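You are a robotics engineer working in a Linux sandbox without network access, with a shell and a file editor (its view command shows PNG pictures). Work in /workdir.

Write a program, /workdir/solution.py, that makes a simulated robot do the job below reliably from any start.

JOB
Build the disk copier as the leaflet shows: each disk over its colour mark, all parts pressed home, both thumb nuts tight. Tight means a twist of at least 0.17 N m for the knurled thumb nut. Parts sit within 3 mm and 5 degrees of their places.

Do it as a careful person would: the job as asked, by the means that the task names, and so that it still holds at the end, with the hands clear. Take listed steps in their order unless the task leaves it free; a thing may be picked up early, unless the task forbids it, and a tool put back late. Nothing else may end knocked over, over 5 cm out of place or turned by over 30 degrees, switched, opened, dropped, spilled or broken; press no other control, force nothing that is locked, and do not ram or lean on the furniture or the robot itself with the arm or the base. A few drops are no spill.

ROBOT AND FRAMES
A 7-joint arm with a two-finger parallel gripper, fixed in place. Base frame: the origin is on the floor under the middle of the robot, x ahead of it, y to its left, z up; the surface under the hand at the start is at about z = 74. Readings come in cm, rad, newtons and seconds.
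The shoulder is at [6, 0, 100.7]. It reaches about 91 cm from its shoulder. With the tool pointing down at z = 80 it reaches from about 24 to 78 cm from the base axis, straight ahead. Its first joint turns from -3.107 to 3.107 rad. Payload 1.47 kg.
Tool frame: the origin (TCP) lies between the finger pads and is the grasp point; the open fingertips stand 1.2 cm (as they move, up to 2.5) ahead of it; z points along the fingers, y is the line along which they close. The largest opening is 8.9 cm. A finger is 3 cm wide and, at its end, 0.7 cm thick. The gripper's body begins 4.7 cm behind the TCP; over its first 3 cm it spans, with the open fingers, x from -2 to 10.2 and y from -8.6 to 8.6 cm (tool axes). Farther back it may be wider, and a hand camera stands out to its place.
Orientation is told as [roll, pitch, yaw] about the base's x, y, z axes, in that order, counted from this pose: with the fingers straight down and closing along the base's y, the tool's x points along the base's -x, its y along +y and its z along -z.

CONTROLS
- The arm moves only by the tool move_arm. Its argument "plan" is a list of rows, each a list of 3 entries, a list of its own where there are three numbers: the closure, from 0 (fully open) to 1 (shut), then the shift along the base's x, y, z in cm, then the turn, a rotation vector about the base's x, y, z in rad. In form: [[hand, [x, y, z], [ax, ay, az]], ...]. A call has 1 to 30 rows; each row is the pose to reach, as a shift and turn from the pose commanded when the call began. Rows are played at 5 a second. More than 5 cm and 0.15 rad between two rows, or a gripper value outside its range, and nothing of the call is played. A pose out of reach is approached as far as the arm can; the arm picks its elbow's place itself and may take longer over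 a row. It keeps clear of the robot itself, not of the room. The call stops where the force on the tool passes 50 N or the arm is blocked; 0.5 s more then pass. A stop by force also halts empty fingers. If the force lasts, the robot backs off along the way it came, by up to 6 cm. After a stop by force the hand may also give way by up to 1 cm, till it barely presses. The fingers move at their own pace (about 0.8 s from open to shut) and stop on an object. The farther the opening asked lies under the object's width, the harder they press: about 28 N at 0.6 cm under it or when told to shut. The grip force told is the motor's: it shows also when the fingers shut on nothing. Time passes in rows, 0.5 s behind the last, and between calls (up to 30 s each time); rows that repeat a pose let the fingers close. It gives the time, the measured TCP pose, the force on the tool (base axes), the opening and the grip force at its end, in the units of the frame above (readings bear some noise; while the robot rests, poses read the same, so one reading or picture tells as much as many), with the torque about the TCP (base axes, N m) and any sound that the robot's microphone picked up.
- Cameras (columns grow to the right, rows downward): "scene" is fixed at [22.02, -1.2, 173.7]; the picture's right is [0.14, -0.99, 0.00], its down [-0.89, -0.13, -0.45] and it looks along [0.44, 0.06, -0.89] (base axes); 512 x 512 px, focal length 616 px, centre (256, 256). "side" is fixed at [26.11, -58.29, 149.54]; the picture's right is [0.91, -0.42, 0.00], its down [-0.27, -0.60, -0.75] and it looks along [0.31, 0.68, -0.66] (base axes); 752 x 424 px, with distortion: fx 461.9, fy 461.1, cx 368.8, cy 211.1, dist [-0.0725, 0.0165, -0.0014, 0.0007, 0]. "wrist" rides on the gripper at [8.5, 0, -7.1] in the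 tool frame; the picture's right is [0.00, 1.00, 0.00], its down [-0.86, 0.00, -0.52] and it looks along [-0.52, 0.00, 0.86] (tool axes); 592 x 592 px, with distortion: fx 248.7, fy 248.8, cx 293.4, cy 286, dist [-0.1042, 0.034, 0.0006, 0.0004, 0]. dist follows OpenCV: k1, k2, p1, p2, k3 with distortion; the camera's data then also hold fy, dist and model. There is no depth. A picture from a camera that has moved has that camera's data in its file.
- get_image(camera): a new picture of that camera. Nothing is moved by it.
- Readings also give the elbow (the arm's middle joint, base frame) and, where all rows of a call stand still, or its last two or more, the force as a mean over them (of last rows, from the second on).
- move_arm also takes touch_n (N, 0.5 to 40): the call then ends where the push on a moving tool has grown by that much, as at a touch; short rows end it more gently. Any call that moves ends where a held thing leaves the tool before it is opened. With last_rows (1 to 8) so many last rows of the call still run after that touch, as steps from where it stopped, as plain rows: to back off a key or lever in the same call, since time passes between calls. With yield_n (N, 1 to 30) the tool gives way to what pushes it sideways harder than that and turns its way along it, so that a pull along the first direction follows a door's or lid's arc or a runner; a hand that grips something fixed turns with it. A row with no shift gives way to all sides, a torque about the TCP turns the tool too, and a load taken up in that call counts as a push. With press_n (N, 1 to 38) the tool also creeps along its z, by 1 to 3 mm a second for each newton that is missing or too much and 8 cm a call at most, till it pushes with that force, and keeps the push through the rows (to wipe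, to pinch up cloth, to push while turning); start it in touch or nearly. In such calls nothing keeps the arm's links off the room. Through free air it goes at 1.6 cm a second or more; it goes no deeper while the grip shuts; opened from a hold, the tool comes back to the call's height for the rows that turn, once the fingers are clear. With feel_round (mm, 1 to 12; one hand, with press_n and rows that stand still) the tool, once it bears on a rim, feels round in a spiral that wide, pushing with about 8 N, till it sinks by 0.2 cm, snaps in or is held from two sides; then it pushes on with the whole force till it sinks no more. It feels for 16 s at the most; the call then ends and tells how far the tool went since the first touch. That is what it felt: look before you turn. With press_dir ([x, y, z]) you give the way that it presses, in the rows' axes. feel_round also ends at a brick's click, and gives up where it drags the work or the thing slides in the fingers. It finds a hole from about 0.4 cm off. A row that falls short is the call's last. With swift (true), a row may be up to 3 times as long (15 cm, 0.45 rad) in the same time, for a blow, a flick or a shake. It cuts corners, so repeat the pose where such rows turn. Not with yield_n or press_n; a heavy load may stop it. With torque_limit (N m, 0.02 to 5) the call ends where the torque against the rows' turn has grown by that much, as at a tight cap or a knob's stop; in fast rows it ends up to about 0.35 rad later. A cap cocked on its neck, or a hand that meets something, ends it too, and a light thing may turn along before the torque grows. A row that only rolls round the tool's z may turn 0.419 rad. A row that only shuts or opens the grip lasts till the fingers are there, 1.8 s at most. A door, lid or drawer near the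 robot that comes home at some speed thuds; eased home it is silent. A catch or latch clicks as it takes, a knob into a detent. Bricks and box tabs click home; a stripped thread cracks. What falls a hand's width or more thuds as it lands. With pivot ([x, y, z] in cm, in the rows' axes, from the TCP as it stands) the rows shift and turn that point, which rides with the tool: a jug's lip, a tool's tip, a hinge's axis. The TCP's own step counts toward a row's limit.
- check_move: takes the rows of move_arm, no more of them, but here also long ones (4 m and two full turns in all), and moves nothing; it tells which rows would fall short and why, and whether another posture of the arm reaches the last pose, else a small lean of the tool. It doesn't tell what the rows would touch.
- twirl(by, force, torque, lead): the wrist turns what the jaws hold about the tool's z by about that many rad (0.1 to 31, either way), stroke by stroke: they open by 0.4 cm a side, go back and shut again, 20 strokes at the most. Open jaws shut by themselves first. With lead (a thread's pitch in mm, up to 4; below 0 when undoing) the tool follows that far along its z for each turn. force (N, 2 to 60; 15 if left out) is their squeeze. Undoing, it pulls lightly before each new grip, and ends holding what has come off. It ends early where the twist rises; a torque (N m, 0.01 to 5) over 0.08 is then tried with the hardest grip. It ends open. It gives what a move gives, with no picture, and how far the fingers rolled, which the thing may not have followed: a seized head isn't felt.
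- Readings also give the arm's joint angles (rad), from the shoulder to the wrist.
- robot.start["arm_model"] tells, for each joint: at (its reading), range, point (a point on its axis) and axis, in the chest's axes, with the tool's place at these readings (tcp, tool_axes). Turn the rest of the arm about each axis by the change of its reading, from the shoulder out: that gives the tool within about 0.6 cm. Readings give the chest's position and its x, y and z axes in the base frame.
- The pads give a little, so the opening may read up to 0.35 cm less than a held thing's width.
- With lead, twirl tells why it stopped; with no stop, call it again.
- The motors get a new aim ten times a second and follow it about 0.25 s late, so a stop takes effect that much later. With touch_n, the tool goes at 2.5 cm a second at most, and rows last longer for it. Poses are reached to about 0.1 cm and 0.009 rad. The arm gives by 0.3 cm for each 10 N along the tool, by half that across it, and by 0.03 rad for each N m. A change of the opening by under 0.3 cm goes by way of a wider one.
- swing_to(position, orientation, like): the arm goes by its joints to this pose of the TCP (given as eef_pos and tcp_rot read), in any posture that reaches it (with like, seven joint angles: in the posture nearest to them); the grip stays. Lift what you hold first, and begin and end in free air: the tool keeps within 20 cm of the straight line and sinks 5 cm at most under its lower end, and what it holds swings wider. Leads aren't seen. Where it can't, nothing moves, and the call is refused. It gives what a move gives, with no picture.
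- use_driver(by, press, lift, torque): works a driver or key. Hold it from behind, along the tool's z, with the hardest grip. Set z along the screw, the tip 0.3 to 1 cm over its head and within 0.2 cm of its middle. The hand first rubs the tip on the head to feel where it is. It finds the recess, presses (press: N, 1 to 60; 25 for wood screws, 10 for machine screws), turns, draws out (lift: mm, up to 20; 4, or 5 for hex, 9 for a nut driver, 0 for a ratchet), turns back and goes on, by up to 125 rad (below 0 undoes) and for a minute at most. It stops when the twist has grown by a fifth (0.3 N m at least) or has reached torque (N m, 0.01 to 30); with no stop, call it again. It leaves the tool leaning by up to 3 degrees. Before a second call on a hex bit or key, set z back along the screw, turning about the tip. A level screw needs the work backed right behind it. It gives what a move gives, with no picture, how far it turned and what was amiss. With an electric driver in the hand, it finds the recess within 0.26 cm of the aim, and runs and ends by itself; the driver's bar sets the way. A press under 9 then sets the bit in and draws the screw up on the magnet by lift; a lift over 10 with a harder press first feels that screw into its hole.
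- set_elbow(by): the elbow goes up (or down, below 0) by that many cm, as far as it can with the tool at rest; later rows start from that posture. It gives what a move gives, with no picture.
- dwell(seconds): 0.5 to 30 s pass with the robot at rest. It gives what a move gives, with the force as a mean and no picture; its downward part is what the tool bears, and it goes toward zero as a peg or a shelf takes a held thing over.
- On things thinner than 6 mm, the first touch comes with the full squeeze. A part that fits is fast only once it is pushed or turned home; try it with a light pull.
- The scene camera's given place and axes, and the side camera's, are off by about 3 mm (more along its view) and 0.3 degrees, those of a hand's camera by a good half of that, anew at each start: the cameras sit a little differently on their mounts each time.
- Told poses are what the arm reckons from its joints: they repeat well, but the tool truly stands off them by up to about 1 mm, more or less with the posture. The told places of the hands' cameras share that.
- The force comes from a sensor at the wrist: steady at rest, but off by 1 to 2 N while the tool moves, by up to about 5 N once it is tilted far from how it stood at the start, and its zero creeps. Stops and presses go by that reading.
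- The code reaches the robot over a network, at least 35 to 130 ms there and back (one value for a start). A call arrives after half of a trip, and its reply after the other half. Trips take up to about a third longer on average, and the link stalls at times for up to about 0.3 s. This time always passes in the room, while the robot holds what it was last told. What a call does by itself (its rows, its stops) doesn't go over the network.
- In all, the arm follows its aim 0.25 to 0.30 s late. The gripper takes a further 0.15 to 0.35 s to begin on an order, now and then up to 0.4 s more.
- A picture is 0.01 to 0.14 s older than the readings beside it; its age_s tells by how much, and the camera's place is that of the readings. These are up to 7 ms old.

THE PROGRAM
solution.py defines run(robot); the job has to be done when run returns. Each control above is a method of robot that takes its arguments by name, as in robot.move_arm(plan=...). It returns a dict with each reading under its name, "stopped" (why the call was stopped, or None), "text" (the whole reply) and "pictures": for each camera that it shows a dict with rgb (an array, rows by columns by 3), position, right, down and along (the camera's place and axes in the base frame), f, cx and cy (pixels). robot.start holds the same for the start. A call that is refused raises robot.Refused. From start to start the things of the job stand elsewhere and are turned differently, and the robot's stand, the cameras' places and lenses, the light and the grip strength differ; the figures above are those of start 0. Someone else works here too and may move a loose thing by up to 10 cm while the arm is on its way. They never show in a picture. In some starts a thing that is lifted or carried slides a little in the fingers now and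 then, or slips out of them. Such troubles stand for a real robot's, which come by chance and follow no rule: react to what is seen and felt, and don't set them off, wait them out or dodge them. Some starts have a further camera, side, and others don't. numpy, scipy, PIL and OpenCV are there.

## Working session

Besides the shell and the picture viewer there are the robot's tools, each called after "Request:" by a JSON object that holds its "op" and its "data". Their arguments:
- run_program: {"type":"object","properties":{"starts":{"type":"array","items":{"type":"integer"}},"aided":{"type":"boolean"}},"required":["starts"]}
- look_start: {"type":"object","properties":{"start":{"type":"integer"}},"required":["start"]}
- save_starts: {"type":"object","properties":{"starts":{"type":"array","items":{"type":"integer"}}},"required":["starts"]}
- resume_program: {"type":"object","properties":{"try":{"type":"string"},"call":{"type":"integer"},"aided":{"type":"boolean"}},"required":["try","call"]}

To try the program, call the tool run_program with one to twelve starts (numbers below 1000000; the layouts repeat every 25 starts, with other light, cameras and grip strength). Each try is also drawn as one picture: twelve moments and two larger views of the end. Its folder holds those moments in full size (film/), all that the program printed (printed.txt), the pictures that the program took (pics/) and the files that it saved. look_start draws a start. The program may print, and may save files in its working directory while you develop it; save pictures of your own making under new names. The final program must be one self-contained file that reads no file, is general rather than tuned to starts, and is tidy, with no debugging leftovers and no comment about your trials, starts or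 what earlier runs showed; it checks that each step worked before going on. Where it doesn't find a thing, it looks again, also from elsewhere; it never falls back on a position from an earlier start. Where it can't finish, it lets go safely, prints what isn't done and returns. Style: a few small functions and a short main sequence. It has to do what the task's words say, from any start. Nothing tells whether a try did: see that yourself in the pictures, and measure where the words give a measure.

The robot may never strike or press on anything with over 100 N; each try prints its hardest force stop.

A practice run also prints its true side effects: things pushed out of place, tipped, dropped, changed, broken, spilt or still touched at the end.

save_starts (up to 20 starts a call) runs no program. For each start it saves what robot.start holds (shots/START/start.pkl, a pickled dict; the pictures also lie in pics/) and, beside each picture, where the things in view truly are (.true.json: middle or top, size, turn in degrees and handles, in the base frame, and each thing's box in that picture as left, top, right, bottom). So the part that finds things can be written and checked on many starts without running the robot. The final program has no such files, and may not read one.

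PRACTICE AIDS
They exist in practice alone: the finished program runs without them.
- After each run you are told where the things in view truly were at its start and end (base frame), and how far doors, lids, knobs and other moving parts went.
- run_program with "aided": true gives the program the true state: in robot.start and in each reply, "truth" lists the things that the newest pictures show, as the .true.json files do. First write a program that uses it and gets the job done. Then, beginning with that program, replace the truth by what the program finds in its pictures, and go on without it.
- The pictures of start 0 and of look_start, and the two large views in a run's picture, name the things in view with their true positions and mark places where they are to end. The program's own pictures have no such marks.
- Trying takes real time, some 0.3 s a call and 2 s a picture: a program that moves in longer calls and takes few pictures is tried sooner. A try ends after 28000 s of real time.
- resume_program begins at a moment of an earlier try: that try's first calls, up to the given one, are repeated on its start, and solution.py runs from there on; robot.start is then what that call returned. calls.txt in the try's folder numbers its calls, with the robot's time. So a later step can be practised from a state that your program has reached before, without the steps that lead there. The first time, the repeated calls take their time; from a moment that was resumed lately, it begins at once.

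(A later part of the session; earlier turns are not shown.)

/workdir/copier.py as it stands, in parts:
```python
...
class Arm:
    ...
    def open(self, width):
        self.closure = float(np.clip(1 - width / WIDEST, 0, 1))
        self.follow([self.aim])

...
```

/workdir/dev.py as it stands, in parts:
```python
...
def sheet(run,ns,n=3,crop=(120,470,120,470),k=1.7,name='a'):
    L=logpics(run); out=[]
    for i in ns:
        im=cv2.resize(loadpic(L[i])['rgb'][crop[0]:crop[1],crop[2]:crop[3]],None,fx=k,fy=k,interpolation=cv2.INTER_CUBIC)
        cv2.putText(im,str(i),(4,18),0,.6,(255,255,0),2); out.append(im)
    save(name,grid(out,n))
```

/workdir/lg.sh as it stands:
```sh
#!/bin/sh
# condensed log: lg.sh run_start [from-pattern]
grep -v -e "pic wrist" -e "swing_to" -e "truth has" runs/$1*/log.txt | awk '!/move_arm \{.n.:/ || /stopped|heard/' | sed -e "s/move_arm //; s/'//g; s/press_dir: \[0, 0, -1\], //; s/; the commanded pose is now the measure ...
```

```bash
cd /workdir && python - <<'E'
import dev
dev.sheet('020_start305',[279,294,300,311,313,387],n=3,crop=(60,460,96,496),k=1.3)
E
for s in 300 311 315; do echo "== $s";  ./lg.sh 020_start$s | awk '/^STEP red disk/,/^STEP orange|^AGAIN/' | grep -E "touch_n: (4|6|8|12)|^slide|^lowered" | cut -c1-150 | tail -7; done
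```

```text
== 300
  #530 {touch_n: 6,n: 3,d: [0.03,0.54,0.0]} [64.19,8.7,95.03] F [-1.3,-0.5,-1.2] M [0.07,-0.19,0.02] o 6.99 24.1
  #531 {touch_n: 4,n: 11,d: [-0.0,0.0,-2.2]} [64.27,8.72,93.5] F [-1.2,0.1,0.5] M [0.04,-0.24,0.04] o 6.99 23.7 row 9: touch the 
  #533 {touch_n: 6,n: 3,d: [-0.41,-0.41,0.0]} [63.77,8.33,95.01] F [-1.3,-0.5,-1.5] M [0.08,-0.18,0.02] o 6.99 23.4
  #534 {touch_n: 4,n: 11,d: [-0.0,0.0,-2.2]} [63.8,8.31,92.83] F [-1.3,-0.5,-1.4] M [0.08,-0.18,0.04] o 6.99 23.8
  #535 {touch_n: 8,n: 16,d: [0.0,0.0,-5.39]} [63.81,8.34,87.39] F [-1.2,-0.4,-1.3] M [0.1,-0.19,0.02] o 6.99 23.6
  #536 {touch_n: 12,n: 11,d: [0.0,0.0,-1.25]} [63.91,8.42,86.86] F [-2.9,1.5,8.6] M [0.07,0.15,-0.01] o 6.99 23.6 heard: snap
lowered [-0.02,-0.05,0.12,0.19,0.08,0.02]
== 311
  #451 {touch_n: 6,n: 3,d: [-0.08,0.21,0.0]} [49.91,6.21,95.04] F [-0.5,0.0,-1.2] M [0.01,-0.08,0.01] o 7.0 27.8 
  #452 {touch_n: 4,n: 11,d: [0.0,0.0,-2.2]} [49.97,6.27,93.48] F [-0.5,0.0,0.1] M [0.04,-0.03,0.03] o 7.0 27.6  row 9: touch the 
  #454 {touch_n: 6,n: 3,d: [-0.11,-0.27,0.0]} [49.89,5.98,95.08] F [-0.2,0.0,-1.6] M [0.0,-0.04,0.02] o 7.0 27.3 
  #455 {touch_n: 4,n: 11,d: [0.0,0.0,-2.2]} [49.85,5.93,92.83] F [-0.6,-0.2,-1.1] M [0.03,-0.14,0.01] o 7.0 27.5 
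  #456 {touch_n: 8,n: 16,d: [0.0,0.0,-5.36]} [49.86,5.94,87.49] F [0.1,0.2,-1.4] M [-0.04,-0.08,0.01] o 7.0 27.7 
  #457 {touch_n: 12,n: 11,d: [0.0,0.0,-1.32]} [49.93,5.96,86.84] F [-0.1,-0.2,0.2] M [-0.03,-0.11,0.0] o 7.0 27.5 heard: snap  row 11: touch the
lowered [-0.03,0.07,0.07,0.04,0.05,0.24]
== 315
  #340 {touch_n: 6,n: 3,d: [-0.28,0.09,0.0]} [7.64,-47.36,94.95] F [0.0,0.4,-2.3] M [-0.05,0.03,0.01] o 6.98 27.6
  #341 {touch_n: 4,n: 11,d: [-0.0,-0.01,-2.2]} [7.59,-47.42,93.47] F [0.3,0.5,-1.1] M [-0.04,0.1,0.0] o 6.98 27.9 row 8: touch the 
  #343 {touch_n: 6,n: 3,d: [0.18,-0.29,0.0]} [7.85,-47.67,94.93] F [0.0,0.5,-2.4] M [-0.08,0.01,0.02] o 6.98 27.7
  #344 {touch_n: 4,n: 11,d: [-0.0,-0.01,-2.2]} [7.84,-47.61,92.72] F [-0.1,1.2,-1.5] M [0.02,0.0,0.01] o 6.98 27.7
  #345 {touch_n: 8,n: 16,d: [0.0,0.0,-5.34]} [7.8,-47.57,87.41] F [0.2,3.0,-1.8] M [0.2,0.03,-0.03] o 6.98 27.9
  #346 {touch_n: 12,n: 11,d: [0.0,0.0,-1.33]} [7.82,-47.46,86.78] F [-0.4,8.1,1.3] M [-0.08,0.01,0.01] o 6.98 27.8 heard: snap row 8: touch the 
lowered [0.02,-0.09,0.1,-0.16,-0.06,0.17]
```

View /workdir/v/a.png

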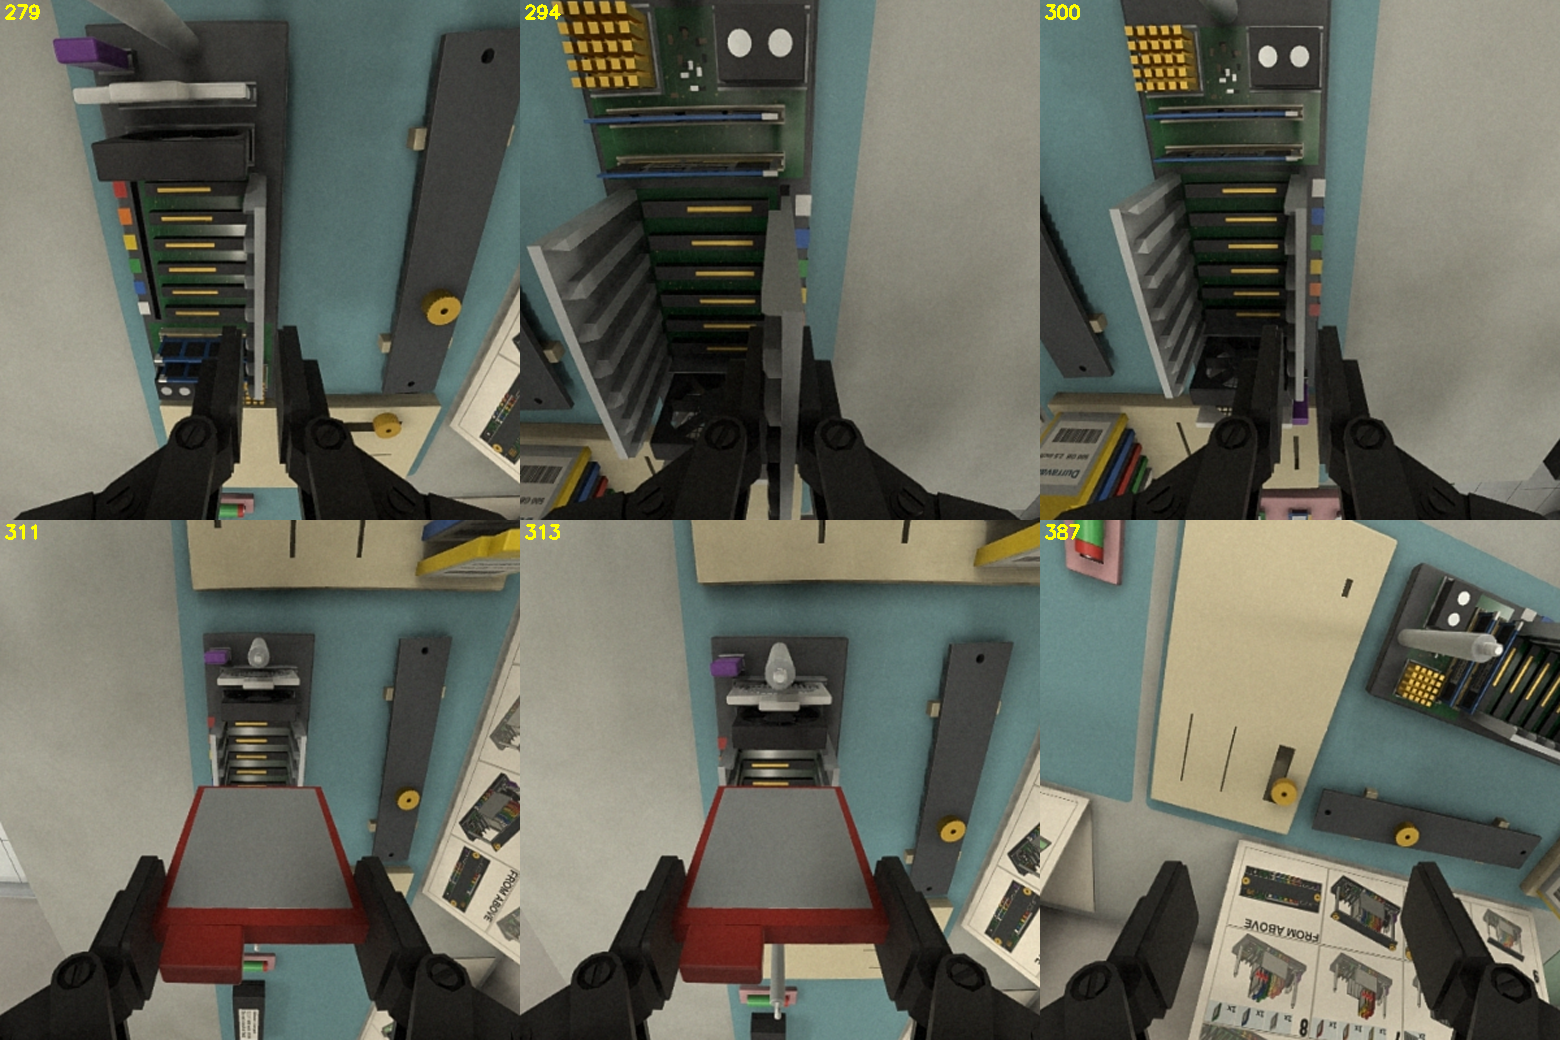

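```bash
cd /workdir && cat > st.py <<'E'
"""pecks per step: st.py 020"""
import sys,glob,re
ds=sorted(glob.glob(f'runs/{sys.argv[1]}_*')); T={}
for d in ds:
    n=None
    for l in open(d+'/log.txt'):
        if l.startswith('STEP'): n=l[5:l.index(' call')]; T.setdefault(n,{})[d]=''
        if not n: continue
        c=''
        if "'touch_n': 4, 'n': 11" in l: c='x' if 'stopped' in l else 'o'
        if 'snap' in l: c+='!'
        if l.startswith('slide'): c='s'
        if l.startswith('pressed'): c='P'
        if l.startswith('AGAIN'): c='A'
        if l.startswith('ASIDE'): c='a'
        if 'twirl' in l: c='T' if 'rose' in l else 't'
        if "'touch_n': 3, 'n': 1" in l and 'nut' in n: c='h' if 'stopped' in l else 'f'
        T[n][d]+=c
print(' '*13,*[d[-3:].ljust(13) for d in ds])
for n in T: print(n.ljust(13),*[T[n].get(d,'-')[:13].ljust(13) for d in ds])
E
python st.py 020; ./lg.sh 020_start306 | awk '/^STEP left nut/,/^AGAIN left nut call 691/' | grep -v -E "^refit (base|tray|rack)|^locate|^order" | cut -c1-230 | head -50
```

```text
              300           305           306           309           311           315           316           317          
power module  x!            sx!           aax!          Ax!           asAx!         ax!           x!            sx!          
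heat sink     aaAax!        ax!           aax!          x!            x!            x!            x!            x!           
outer memory  x!            x!            x!            x!            x!            x!            x!            x!           
inner memory  x!            x!            x!            x!            x!            x!            x!            x!           
fan           xxsxxo        so            o             so            xxsxxxo       o             sx            o            
boot stick    sx!           x!            x!            sx!           x!            x!            x!            sx!          
dust filter   o             o             o             o             o             o             o             so           
back wall     o             o             o             o             soxso         o             o             xxsxo        
front wall    o             o             o             o             o             o             o             o            
red disk      xxsxxxxxxxxxx xxsxxxxxxxxxx o!            o!            xxsxxxo!      xxsxxxxo!     o!            xxsxxxxxxxxxx
orange disk   o!P           -             o!P           so!P          o!P           o!P           o!P           -            
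yellow disk   o!            -             o!            o!            Ao!           o!            Ao!           -            
green disk    o!            -             o!            o!            so!           o!            o!            -            
blue disk     o!            -             o!            o!            so!           o!            o!            -            
white disk    o!            -             o!            o!            o!            o!            o!            -            
top bar       o             -             o             ao            o             aao           aAao          -            
left nut      httTT         -             Afffffffhtttt ahAhttTT      httTT         shttTT        htttttATT     -            
right nut     httTT         -             -             httTt         Ahttttt       AhttTT        httTT         -            
STEP left nut call 495
PLAN left nut 1.91 2.4 [0.0,0.0,2.75,0.0,0.0,-75.0] 0 cpu 0.1
refit left nut [0.01,0.02,-0.0,0.0,-0.0,0.02] 0.91 61
refit left nut [-0.0,0.0,-0.0,0.0,-0.0,0.0] 0.46 122
  #502 {touch_n: 6,n: 5,d: [-0.0,-0.0,-2.05]} [-17.75,-54.34,78.57] F [0.6,-0.1,-0.5] M [0.03,0.07,0.02] o 3.25 0.2
PRINT Trouble with the left nut: the fingers did not get the left nut.
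AGAIN left nut call 506
refit left nut [0.03,-0.03,-0.99,-0.03,-0.14,-0.0] 0.19 163
PLAN left nut 1.96 2.4 [0.0,0.0,2.75,0.0,0.0,-150.0] 3 cpu 0.0
refit left nut [0.04,0.04,-0.0,0.0,-0.0,-0.01] 0.85 61
refit left nut [-0.04,-0.05,0.0,0.0,0.0,0.02] 0.81 122
  #570 {touch_n: 6,n: 5,d: [-0.04,0.05,-2.05]} [-27.66,-41.3,76.72] F [0.1,-0.3,-0.2] M [0.05,0.02,0.02] o 3.19 0.0
inhand same [0.78,0.81,0.84] 
inhand same [0.83,0.83,0.84] 
  #579 {touch_n: 4,n: 12,d: [-0.0,0.0,-1.5]} [14.96,-51.39,92.02] F [0.5,-0.9,1.7] M [0.03,0.08,0.03] o 2.39 27.9
  #581 {touch_n: 3,n: 10,d: [0.0,0.0,0.8]} [14.98,-51.41,92.66] F [0.1,-0.3,-0.4] M [0.07,0.0,0.02] o 2.39 28.0
  #583 {touch_n: 4,n: 12,d: [-0.0,0.0,-1.5]} [15.06,-51.47,92.59] F [0.1,0.1,0.4] M [0.06,0.02,0.02] o 2.39 28.3 row 9: touch the 
  #585 {touch_n: 3,n: 10,d: [0.0,0.0,0.8]} [15.06,-51.48,93.26] F [0.5,-0.2,-0.5] M [0.03,0.07,0.02] o 2.39 27.7
  #587 {touch_n: 4,n: 13,d: [-0.0,0.0,-1.5]} [14.94,-51.29,92.0] F [0.7,-0.2,0.4] M [0.04,0.08,0.03] o 2.39 27.0 row 13: touch the
  #589 {touch_n: 3,n: 10,d: [0.0,0.0,0.8]} [14.93,-51.3,92.75] F [0.1,-0.1,-0.2] M [0.03,0.0,0.02] o 2.39 27.4
  #591 {touch_n: 4,n: 12,d: [-0.0,0.0,-1.5]} [14.87,-51.6,92.58] F [0.2,0.2,0.0] M [0.03,0.04,0.03] o 2.39 28.3 row 9: touch the 
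  #593 {touch_n: 3,n: 10,d: [0.0,0.0,0.8]} [14.8,-51.6,93.23] F [0.5,0.0,-0.8] M [0.0,0.07,0.02] o 2.39 27.8
  #595 {touch_n: 4,n: 12,d: [-0.0,0.0,-1.5]} [15.13,-51.42,92.61] F [0.7,0.1,0.1] M [0.04,0.1,0.02] o 2.39 27.8 row 9: touch the 
  #597 {touch_n: 3,n: 10,d: [0.0,0.0,0.8]} [15.15,-51.36,93.27] F [0.2,-0.5,-0.4] M [0.1,0.03,0.02] o 2.39 28.0
  #599 {touch_n: 4,n: 12,d: [-0.0,0.0,-1.5]} [14.77,-51.35,92.59] F [0.6,0.1,0.1] M [0.06,0.11,0.03] o 2.39 27.7 row 9: touch the 
  #601 {touch_n: 3,n: 10,d: [0.0,0.0,0.8]} [14.74,-51.34,93.29] F [0.6,-0.3,-0.4] M [0.05,0.08,0.02] o 2.39 28.1
  #603 {touch_n: 4,n: 12,d: [-0.0,0.0,-1.5]} [15.02,-51.72,92.6] F [0.6,0.3,0.5] M [0.03,0.09,0.03] o 2.39 27.6 row 9: touch the 
  #605 {touch_n: 3,n: 10,d: [0.0,0.0,0.8]} [15.01,-51.72,93.32] F [0.4,-0.4,-0.6] M [0.07,0.07,0.02] o 2.39 27.9
  #607 {touch_n: 4,n: 13,d: [-0.0,0.0,-1.5]} [15.01,-51.28,92.01] F [-0.1,-1.0,0.4] M [0.08,0.06,0.03] o 2.39 27.7 row 13: touch the
  #609 {touch_n: 3,n: 10,d: [0.0,0.0,0.8]} [14.98,-51.31,92.0] F [0.0,-1.5,0.6] M [0.06,0.04,0.01] o 2.39 28.1 row 2: touch the 
  #616 {touch_n: 6,n: 6,d: [0.0,0.0,-3.0]} [15.0,-51.39,92.34] F [0.6,-0.5,-0.2] M [0.08,0.07,0.02] o 3.19 0.1
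  #617 twirl {by: 25.132741228718345,lead: 0.8,torque: 0.22} [14.9,-51.36,92.3] F [0.5,-0.5,-0.5] M [0.08,0.08,0.02] o 3.69 0.0 fingers rolled: 17.279 strokes: 7
  #618 {touch_n: 6,n: 3,d: [0.06,-0.04,-0.09]} [14.98,-51.35,92.15] F [0.9,-0.4,-0.3] M [0.07,0.13,0.03] o 3.69 0.0
  #619 twirl {by: 12.566370614359172,lead: 0.8,torque: 0.22} [14.92,-51.44,92.08] F [0.6,-0.7,-0.5] M [0.13,0.08,0.03] o 3.69 0.0 fingers rolled: 12.566 strokes: 5
  #620 {touch_n: 6,n: 3,d: [0.04,0.04,0.13]} [14.97,-51.28,92.15] F [0.8,-0.4,-0.8] M [0.08,0.09,0.03] o 3.69 0.2
  #621 twirl {by: 12.566370614359172,lead: 0.8,torque: 0.22} [14.94,-51.36,92.1] F [0.9,-0.6,-0.3] M [0.09,0.13,0.02] o 3.55 0.0 fingers rolled: 12.566 strokes: 5
  #622 {touch_n: 6,n: 3,d: [0.02,-0.04,0.11]} [14.96,-51.36,92.22] F [1.1,-0.6,-0.5] M [0.09,0.16,0.01] o 3.55 0.1
  #623 twirl {by: 12.566370614359172,lead: 0.8,torque: 0.22} [15.01,-51.41,92.09] F [0.6,-0.3,-0.5] M [0.06,0.1,0.02] o 3.44 0.0 fingers rolled: 12.566 strokes: 5
  #624 {touch_n: 6,n: 3,d: [-0.05,0.01,0.12]} [15.01,-51.39,92.16] F [0.6,-0.6,-0.9] M [0.1,0.08,0.02] o 3.44 0.1
  #625 twirl {by: 12.566370614359172,lead: 0.8,torque: 0.22} [14.96,-51.4,92.11] F [0.7,-0.5,-0.7] M [0.09,0.09,0.02] o 3.44 0.1 fingers rolled: 12.566 strokes: 5
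PRINT Trouble with the left nut: the left nut does not get tight.
AGAIN left nut call 629
refit left nut [0.04,-0.02,-0.04,0.07,0.01,-0.01] 0.95 184
  #678 {touch_n: 6,n: 6,d: [0.0,0.0,-3.0]} [14.99,-51.42,92.32] F [0.5,-0.3,-0.5] M [0.06,0.07,0.02] o 3.25 0.0
  #679 twirl {by: 25.132741228718345,lead: 0.8,torque: 0.22} [14.9,-51.42,92.29] F [0.5,-0.7,-0.5] M [0.11,0.08,0.02] o 3.55 0.0 fingers rolled: 20.071 strokes: 7
  #680 {touch_n: 6,n: 3,d: [0.11,-0.03,-0.08]} [15.01,-51.42,92.24] F [0.5,-0.5,-0.5] M [0.09,0.08,0.01] o 3.55 0.1
  #681 twirl {by: 12.566370614359172,lead: 0.8,torque: 0.22} [14.97,-51.38,92.19] F [0.4,-0.4,-0.7] M [0.07,0.07,0.01] o 3.44 0.0 fingers rolled: 12.566 strokes: 5
  #682 {touch_n: 6,n: 3,d: [0.04,-0.07,0.02]} [14.97,-51.46,92.16] F [0.9,-0.5,-0.6] M [0.09,0.12,0.02] o 3.44 0.0
  #683 twirl {by: 12.566370614359172,lead: 0.8,torque: 0.22} [14.9,-51.35,92.13] F [0.5,-0.4,-0.4] M [0.07,0.09,0.02] o 3.44 0.0 fingers rolled: 12.566 strokes: 5
  #684 {touch_n: 6,n: 3,d: [0.11,-0.1,0.08]} [15.02,-51.41,92.12] F [0.7,-0.3,-0.3] M [0.06,0.1,0.02] o 3.44 0.0
```

```bash
cd /workdir && for s in 300 309 311 315 316; do echo "== $s"; awk '/^STEP left nut/,0' runs/020_start$s/log.txt | grep -E "^STEP|^PRINT|twirl|'touch_n': (3|4)|'d': \[0.0, 0.0, 2.5\]|^slide|^refit .*nut.* 0.[0-9]* [0-9]*$" | grep -v "^refit" | sed -e "s/move_arm //; s/'//g; s/, /,/g; s/ t [0-9.]* / /; s/stopped in row/row/; s/stopped: the twist at the wrist rose to the torque asked for/ROSE/; s/ M \[[^]]*\]//; s/,lead: 0.8//; s/\(\.[0-9][0-9]\)[0-9]*/\1/g" | cut -c1-150; done; grep -A3 "#502" runs/020_start306/log.txt | cut -c1-200;  grep -B3 "did not get" runs/020_start309/log.txt | cut -c1-200
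```

```text
== 300
STEP left nut call 658
  #667 {n: 6,d: [0.0,0.0,2.5]} [57.49,-25.56,81.03] F [-1.4,-0.4,-0.4] o 2.36 24.1
  #674 {touch_n: 4,n: 12,d: [-0.0,-0.0,-1.5]} [64.06,15.54,92.58] F [-1.2,-0.4,0.4] o 2.36 23.7 row 8: touch the 
  #676 {touch_n: 3,n: 10,d: [0.0,0.0,0.8]} [64.12,15.37,92.51] F [-2.3,-0.8,0.1] o 2.36 23.9 row 4: touch the 
  #684 twirl {by: 25.13,torque: 0.22} [64.08,15.45,92.18] F [-1.5,-0.7,0.0] o 3.51 0.0 fingers rolled: 17.27 strokes: 7
  #686 twirl {by: 12.56,torque: 0.22} [64.08,15.45,92.03] F [-1.4,-0.8,0.4] o 3.55 0.1 fingers rolled: 12.56 strokes: 5
  #688 twirl {by: 12.56,torque: 0.22} [64.12,15.35,92.14] F [-1.0,-0.3,0.3] o 3.44 0.1 fingers rolled: 5.20 strokes: 4 ROSE
  #689 twirl {by: 2.0,torque: 0.3} [64.13,15.33,92.13] F [-1.2,-0.9,0.5] o 3.48 0.1 fingers rolled: 0.01 strokes: 2 ROSE
STEP right nut call 691
  #700 {n: 6,d: [0.0,0.0,2.5]} [47.29,4.14,79.26] F [-1.4,-0.9,0.2] o 2.32 24.6
  #706 {touch_n: 4,n: 13,d: [-0.0,-0.0,-1.5]} [63.73,-8.56,92.53] F [-3.9,-1.1,-0.3] o 2.24 23.8 row 8: touch the 
  #708 {touch_n: 3,n: 10,d: [0.0,0.0,0.8]} [63.75,-8.51,92.5] F [-6.3,-0.9,-0.6] o 2.24 24.2 row 4: touch the 
  #716 twirl {by: 25.13,torque: 0.22} [63.71,-8.55,92.21] F [-1.1,-0.8,0.1] o 3.44 0.0 fingers rolled: 17.10 strokes: 6
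  #718 twirl {by: 12.56,torque: 0.22} [63.73,-8.56,92.09] F [-0.7,-0.7,0.6] o 3.44 0.1 fingers rolled: 12.56 strokes: 5
  #720 twirl {by: 12.56,torque: 0.22} [63.75,-8.5,92.09] F [-1.2,-0.7,0.1] o 3.44 0.1 fingers rolled: 5.55 strokes: 4 ROSE
  #721 twirl {by: 2.0,torque: 0.3} [63.75,-8.48,92.09] F [-1.0,-0.7,0.4] o 3.44 0.1 fingers rolled: 0.01 strokes: 2 ROSE
PRINT The copier is built,and both nuts are tight.
== 309
STEP left nut call 547
  #557 {n: 6,d: [0.0,0.0,2.5]} [46.28,-0.54,79.47] F [-0.3,0.3,-0.7] o 2.2 20.9
  #560 {touch_n: 3,n: 11,d: [0.0,0.0,-2.2]} [66.39,1.3,77.0] F [-0.4,0.2,0.3] o 2.2 21.2 row 8: touch the 
PRINT Trouble with the left nut: the fingers did not get the left nut.
  #643 {n: 6,d: [0.0,0.0,2.5]} [62.28,-24.69,81.0] F [-0.4,-0.9,-0.6] o 2.42 20.6
  #650 {touch_n: 4,n: 13,d: [0.0,-0.0,-1.5]} [55.16,9.69,92.54] F [-0.6,-1.0,0.3] o 2.42 21.1 row 8: touch the 
  #652 {touch_n: 3,n: 10,d: [0.0,0.0,0.8]} [55.18,9.61,92.52] F [-1.0,-0.5,-0.6] o 2.42 20.8 row 4: touch the 
  #660 twirl {by: 25.13,torque: 0.22} [55.12,9.61,92.16] F [-0.7,-0.6,0.2] o 3.71 0.0 fingers rolled: 17.27 strokes: 7
  #662 twirl {by: 12.56,torque: 0.22} [55.12,9.59,91.96] F [-0.7,-0.3,-0.1] o 3.71 0.0 fingers rolled: 12.56 strokes: 5
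  #664 twirl {by: 12.56,torque: 0.22} [55.13,9.6,92.06] F [-0.5,-0.5,-0.1] o 3.67 0.0 fingers rolled: 5.63 strokes: 4 ROSE
  #665 twirl {by: 2.0,torque: 0.3} [55.18,9.62,91.97] F [-0.3,-0.5,-0.3] o 3.46 0.1 fingers rolled: 1.32 strokes: 4 ROSE
STEP right nut call 667
  #676 {n: 6,d: [0.0,0.0,2.5]} [65.15,-5.83,79.24] F [-0.4,-0.7,-0.8] o 2.31 20.8
  #682 {touch_n: 4,n: 13,d: [0.0,-0.0,-1.5]} [56.3,-14.36,92.55] F [-1.1,-0.3,0.1] o 2.24 21.1 row 8: touch the 
  #684 {touch_n: 3,n: 10,d: [0.0,0.0,0.8]} [56.35,-14.29,92.51] F [-0.6,-0.5,-0.5] o 2.24 20.6 row 4: touch the 
  #692 twirl {by: 25.13,torque: 0.22} [56.34,-14.33,92.03] F [-0.4,-0.6,-0.1] o 3.43 0.0 fingers rolled: 16.93 strokes: 6
  #694 twirl {by: 12.56,torque: 0.22} [56.27,-14.35,92.05] F [-0.5,-0.9,0.0] o 3.43 0.1 fingers rolled: 12.56 strokes: 5
  #696 twirl {by: 12.56,torque: 0.22} [56.35,-14.29,92.13] F [0.1,-0.7,-0.3] o 3.46 0.2 fingers rolled: 5.63 strokes: 4 ROSE
  #697 twirl {by: 2.0,torque: 0.3} [56.43,-14.32,92.09] F [-0.2,-0.9,-0.2] o 3.43 0.0 fingers rolled: 2.00 strokes: 2
PRINT The copier is built,and both nuts are tight.
== 311
STEP left nut call 661
  #670 {n: 6,d: [0.0,0.0,2.5]} [47.55,-24.66,81.03] F [-0.4,-0.2,-0.3] o 2.36 28.0 stops so far: 1,the hardest at 61 N
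  #677 {touch_n: 4,n: 13,d: [0.0,0.0,-1.5]} [56.86,5.64,92.54] F [-0.1,-0.1,0.3] o 2.36 28.2 stops so far: 1,the hardest at 61 N row 8: touch the 
  #679 {touch_n: 3,n: 10,d: [0.0,0.0,0.8]} [56.85,5.63,92.51] F [1.8,-1.8,-0.9] o 2.36 27.8 stops so far: 1,the hardest at 61 N row 4: touch the 
  #687 twirl {by: 25.13,torque: 0.22} [56.89,5.62,92.29] F [-0.1,0.0,0.0] o 3.56 0.1 stops so far: 1,the hardest at 61 N fingers rolled: 16.93 strokes
  #689 twirl {by: 12.56,torque: 0.22} [56.85,5.65,92.02] F [-0.1,0.2,0.2] o 3.56 0.0 stops so far: 1,the hardest at 61 N fingers rolled: 12.56 strokes
  #691 twirl {by: 12.56,torque: 0.22} [56.81,5.56,92.2] F [-0.4,0.0,0.0] o 3.44 0.1 stops so far: 1,the hardest at 61 N fingers rolled: 5.63 strokes: 
  #692 twirl {by: 2.0,torque: 0.3} [56.82,5.59,92.2] F [-0.4,-0.2,0.3] o 3.44 0.0 stops so far: 1,the hardest at 61 N fingers rolled: 0.01 strokes: 2 
STEP right nut call 694
  #703 {n: 6,d: [0.0,0.0,2.5]} [61.73,-15.53,79.27] F [-0.7,-0.2,0.1] o 0.0 22.3 stops so far: 1,the hardest at 61 N
PRINT Trouble with the right nut: it slipped out of the fingers.
  #762 {n: 6,d: [0.0,0.0,2.5]} [61.57,-15.23,79.27] F [-0.7,-0.3,-0.2] o 2.24 27.5 stops so far: 1,the hardest at 61 N
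  #769 {touch_n: 4,n: 12,d: [0.0,0.0,-1.5]} [32.84,6.85,92.05] F [-1.5,-0.6,2.3] o 2.24 28.0 stops so far: 1,the hardest at 61 N
  #771 {touch_n: 3,n: 10,d: [0.0,0.0,0.8]} [32.87,6.8,92.07] F [2.0,-2.8,1.2] o 2.24 27.8 stops so far: 1,the hardest at 61 N row 3: touch the 
  #779 twirl {by: 25.13,torque: 0.22} [32.9,6.69,92.31] F [-0.9,-0.4,0.2] o 3.44 0.0 stops so far: 1,the hardest at 61 N fingers rolled: 17.80 strokes
  #781 twirl {by: 12.56,torque: 0.22} [32.99,6.7,92.21] F [-0.9,-0.7,-0.2] o 3.44 0.1 stops so far: 1,the hardest at 61 N fingers rolled: 12.56 stroke
  #783 twirl {by: 12.56,torque: 0.22} [32.84,6.75,92.15] F [-1.0,-0.3,-0.1] o 3.44 0.1 stops so far: 1,the hardest at 61 N fingers rolled: 12.56 strok
  #785 twirl {by: 12.56,torque: 0.22} [32.85,6.79,92.2] F [-0.9,-0.3,-0.5] o 3.44 0.1 stops so far: 1,the hardest at 61 N fingers rolled: 12.56 stroke
  #787 twirl {by: 12.56,torque: 0.22} [32.83,6.75,92.1] F [-0.9,-0.4,0.0] o 3.44 0.2 stops so far: 1,the hardest at 61 N fingers rolled: 12.56 strokes
PRINT Trouble with the right nut: the right nut does not get tight.
PRINT Trouble with the right nut: the robot refused: it found no way there; nothing moved.
PRINT Trouble with the right nut: the robot refused: it found no way there; nothing moved.
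PRINT Trouble with the right nut: the robot refused: it found no way there; nothing moved.
PRINT Trouble with the right nut: the robot refused: it found no way there; nothing moved.
PRINT Stopped,since the right nut could not be fitted. Not done: right nut.
== 315
STEP left nut call 503
  #512 {n: 6,d: [0.0,0.0,2.5]} [-4.16,-43.33,79.2] F [0.3,0.1,-1.3] o 2.22 28.2
slide 0.16
  #519 {touch_n: 4,n: 12,d: [-0.0,-0.0,-1.5]} [8.09,-54.41,92.52] F [0.5,-1.7,-1.2] o 2.22 28.0 row 7: touch the 
  #521 {touch_n: 3,n: 10,d: [0.0,0.0,0.8]} [7.96,-54.43,92.45] F [0.0,-1.0,-1.1] o 2.18 27.7 row 4: touch the 
  #529 twirl {by: 25.13,torque: 0.22} [8.0,-54.4,92.15] F [0.3,-0.1,-1.0] o 3.43 0.0 fingers rolled: 17.10 strokes: 6
  #531 twirl {by: 12.56,torque: 0.22} [7.97,-54.37,92.08] F [0.2,0.3,-1.2] o 3.43 0.0 fingers rolled: 12.56 strokes: 5
  #533 twirl {by: 12.56,torque: 0.22} [7.97,-54.4,92.19] F [0.2,0.0,-1.0] o 3.43 0.0 fingers rolled: 5.72 strokes: 4 ROSE
  #534 twirl {by: 2.0,torque: 0.3} [8.01,-54.39,92.18] F [0.2,0.1,-1.2] o 3.43 0.1 fingers rolled: 0.01 strokes: 2 ROSE
STEP right nut call 536
PRINT Trouble with the right nut: there is no clear way for the arm.
  #595 {n: 6,d: [0.0,0.0,2.5]} [-4.03,-51.36,79.22] F [0.0,-0.1,-1.8] o 2.18 28.0
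  #602 {touch_n: 4,n: 13,d: [-0.0,-0.0,-1.5]} [7.29,-30.39,92.57] F [0.1,-0.3,-1.0] o 2.18 28.2 row 8: touch the 
  #604 {touch_n: 3,n: 10,d: [0.0,0.0,0.8]} [7.33,-30.39,92.53] F [-0.1,-0.1,-1.3] o 2.18 27.8 row 3: touch the 
  #612 twirl {by: 25.13,torque: 0.22} [7.26,-30.42,92.17] F [0.0,0.1,-1.1] o 3.43 0.0 fingers rolled: 17.97 strokes: 7
  #614 twirl {by: 12.56,torque: 0.22} [7.24,-30.45,92.03] F [0.1,0.2,-1.3] o 3.43 0.0 fingers rolled: 12.56 strokes: 5
  #616 twirl {by: 12.56,torque: 0.22} [7.29,-30.43,92.27] F [0.2,0.3,-1.8] o 3.43 0.2 fingers rolled: 4.74 strokes: 4 ROSE
  #617 twirl {by: 2.0,torque: 0.3} [7.26,-30.43,92.26] F [0.2,0.0,-1.6] o 3.43 0.0 fingers rolled: 0.01 strokes: 2 ROSE
PRINT The copier is built,and both nuts are tight.
== 316
STEP left nut call 601
  #610 {n: 6,d: [0.0,0.0,2.5]} [54.32,-16.38,81.05] F [-0.9,-0.6,-0.4] o 2.32 26.1
  #617 {touch_n: 4,n: 13,d: [0.0,-0.0,-1.5]} [38.83,10.58,92.67] F [0.4,2.3,-0.4] o 2.2 25.8 row 8: touch the 
  #619 {touch_n: 3,n: 10,d: [0.0,0.0,0.8]} [38.84,10.58,92.47] F [-1.3,-0.3,-0.6] o 2.2 25.8 row 4: touch the 
  #627 twirl {by: 25.13,torque: 0.22} [38.86,10.53,92.05] F [-0.7,-0.3,0.2] o 3.44 0.1 fingers rolled: 17.80 strokes: 7
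  #629 twirl {by: 12.56,torque: 0.22} [38.86,10.51,91.99] F [-0.7,-0.6,0.3] o 3.44 0.0 fingers rolled: 12.56 strokes: 5
  #631 twirl {by: 12.56,torque: 0.22} [38.96,10.49,92.1] F [-0.5,-0.4,0.3] o 2.36 26.2 fingers rolled: 3.31 strokes: 5 stopped: the arm has no room fo
  #633 twirl {by: 12.56,torque: 0.22} [38.96,10.49,92.11] F [-0.5,-0.4,0.5] o 2.36 25.7 fingers rolled: 0.0 strokes: 3 stopped: the arm has no room fo
  #635 twirl {by: 12.56,torque: 0.22} [38.96,10.49,92.12] F [-0.6,-0.5,0.5] o 2.36 25.8 fingers rolled: 0.0 strokes: 3 stopped: the arm has no room fo
PRINT Trouble with the left nut: the left nut does not get tight.
  #693 twirl {by: 25.13,torque: 0.22} [38.83,10.52,92.34] F [-0.4,0.1,0.7] o 3.56 0.0 fingers rolled: 2.58 strokes: 3 ROSE
  #694 twirl {by: 2.0,torque: 0.3} [38.85,10.54,92.34] F [-0.3,0.3,0.6] o 3.48 0.0 fingers rolled: 0.01 strokes: 2 ROSE
STEP right nut call 696
  #705 {n: 6,d: [0.0,0.0,2.5]} [64.0,-10.98,81.07] F [-0.4,0.2,0.3] o 2.36 25.9
  #711 {touch_n: 4,n: 13,d: [0.0,-0.0,-1.5]} [62.56,6.8,92.59] F [-0.1,0.5,0.9] o 2.32 25.5 row 10: touch the
  #713 {touch_n: 3,n: 10,d: [0.0,0.0,0.8]} [62.55,6.88,92.54] F [-0.6,1.7,0.3] o 2.32 25.7 row 4: touch the 
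  #721 twirl {by: 25.13,torque: 0.22} [62.61,6.83,92.24] F [-0.2,0.4,0.5] o 3.56 0.1 fingers rolled: 17.27 strokes: 7
  #723 twirl {by: 12.56,torque: 0.22} [62.58,6.82,92.0] F [-0.3,0.3,0.4] o 3.44 0.0 fingers rolled: 12.56 strokes: 5
  #725 twirl {by: 12.56,torque: 0.22} [62.57,6.91,92.12] F [-0.6,0.3,0.6] o 3.44 0.1 fingers rolled: 5.28 strokes: 5 ROSE
  #726 twirl {by: 2.0,torque: 0.3} [62.58,6.88,92.11] F [-0.7,0.5,0.7] o 3.44 0.1 fingers rolled: 0.0 strokes: 2 ROSE
PRINT The copier is built,and both nuts are tight.
  #502 move_arm {'touch_n': 6, 'n': 5, 'd': [-0.0, -0.0, -2.05]} t 1058.7 [-17.75, -54.34, 78.57] F [0.6, -0.1, -0.5] M [0.03, 0.07, 0.02] o 3.25 0.2
  #503 move_arm {'n': 3, 'd': [0.0, 0.0, 0.0]} t 1060.5 [-17.75, -54.34, 78.57] F [0.7, -0.2, -0.3] M [0.04, 0.09, 0.02] o 0.0 20.1
PRINT Trouble with the left nut: the fingers did not get the left nut.
  #504 move_arm {'n': 3, 'd': [0.0, 0.0, 0.0]} t 1061.9 [-17.75, -54.34, 78.57] F [0.4, 0.1, 0.0] M [0.0, 0.05, 0.02] o 0.4 0.0
refit left nut [-0.0, 0.0, 0.0, -0.0, 0.0, -0.0] 0.43 126
  #570 move_arm {'touch_n': 6, 'n': 5, 'd': [-0.0, -0.0, -2.05]} t 1310.8 [65.97, 0.5, 76.72] F [-0.4, 0.2, -0.2] M [-0.03, -0.05, 0.03] o 3.15 0.1
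  #571 move_arm {'n': 3, 'd': [0.0, 0.0, 0.0]} t 1312.8 [65.97, 0.5, 76.72] F [-0.4, 0.1, -0.2] M [-0.01, -0.05, 0.02] o 0.0 17.6
PRINT Trouble with the left nut: the fingers did not get the left nut.
```

```bash
cd /workdir && ls && wc -l src/*.py
```

```text
__pycache__
b0.pkl
ba.py
build.sh
cal0.pkl
copier.py
dev.py
dev_exec.py
dm.py
dv.py
dx.py
ex.py
fitb.py
ih.py
j0.pkl
jf.py
lg.sh
m0.py
ov.py
pics
runs
shots
solution.py
src
src_old_2132
st.py
start0
sv.py
t1.py
t10.py
t11.py
t12.py
t2.py
t20.py
t21.py
t22.py
t23.py
t24.py
t25.py
t26.py
t27.py
t27m.py
t28.py
t29.py
t3.py
t30.py
t31.py
t32.py
t33.py
t34.py
t35.py
t4.py
t5.py
t6.py
t7.py
t8.py
t9.py
tr.py
tw.py
v
  154 src/10_geometry.py
  188 src/20_parts.py
  174 src/30_vision.py
  162 src/35_find.py
  131 src/40_arm.py
  206 src/50_plan.py
  297 src/55_scout.py
  185 src/60_job.py
  122 src/70_main.py
 1619 total
```

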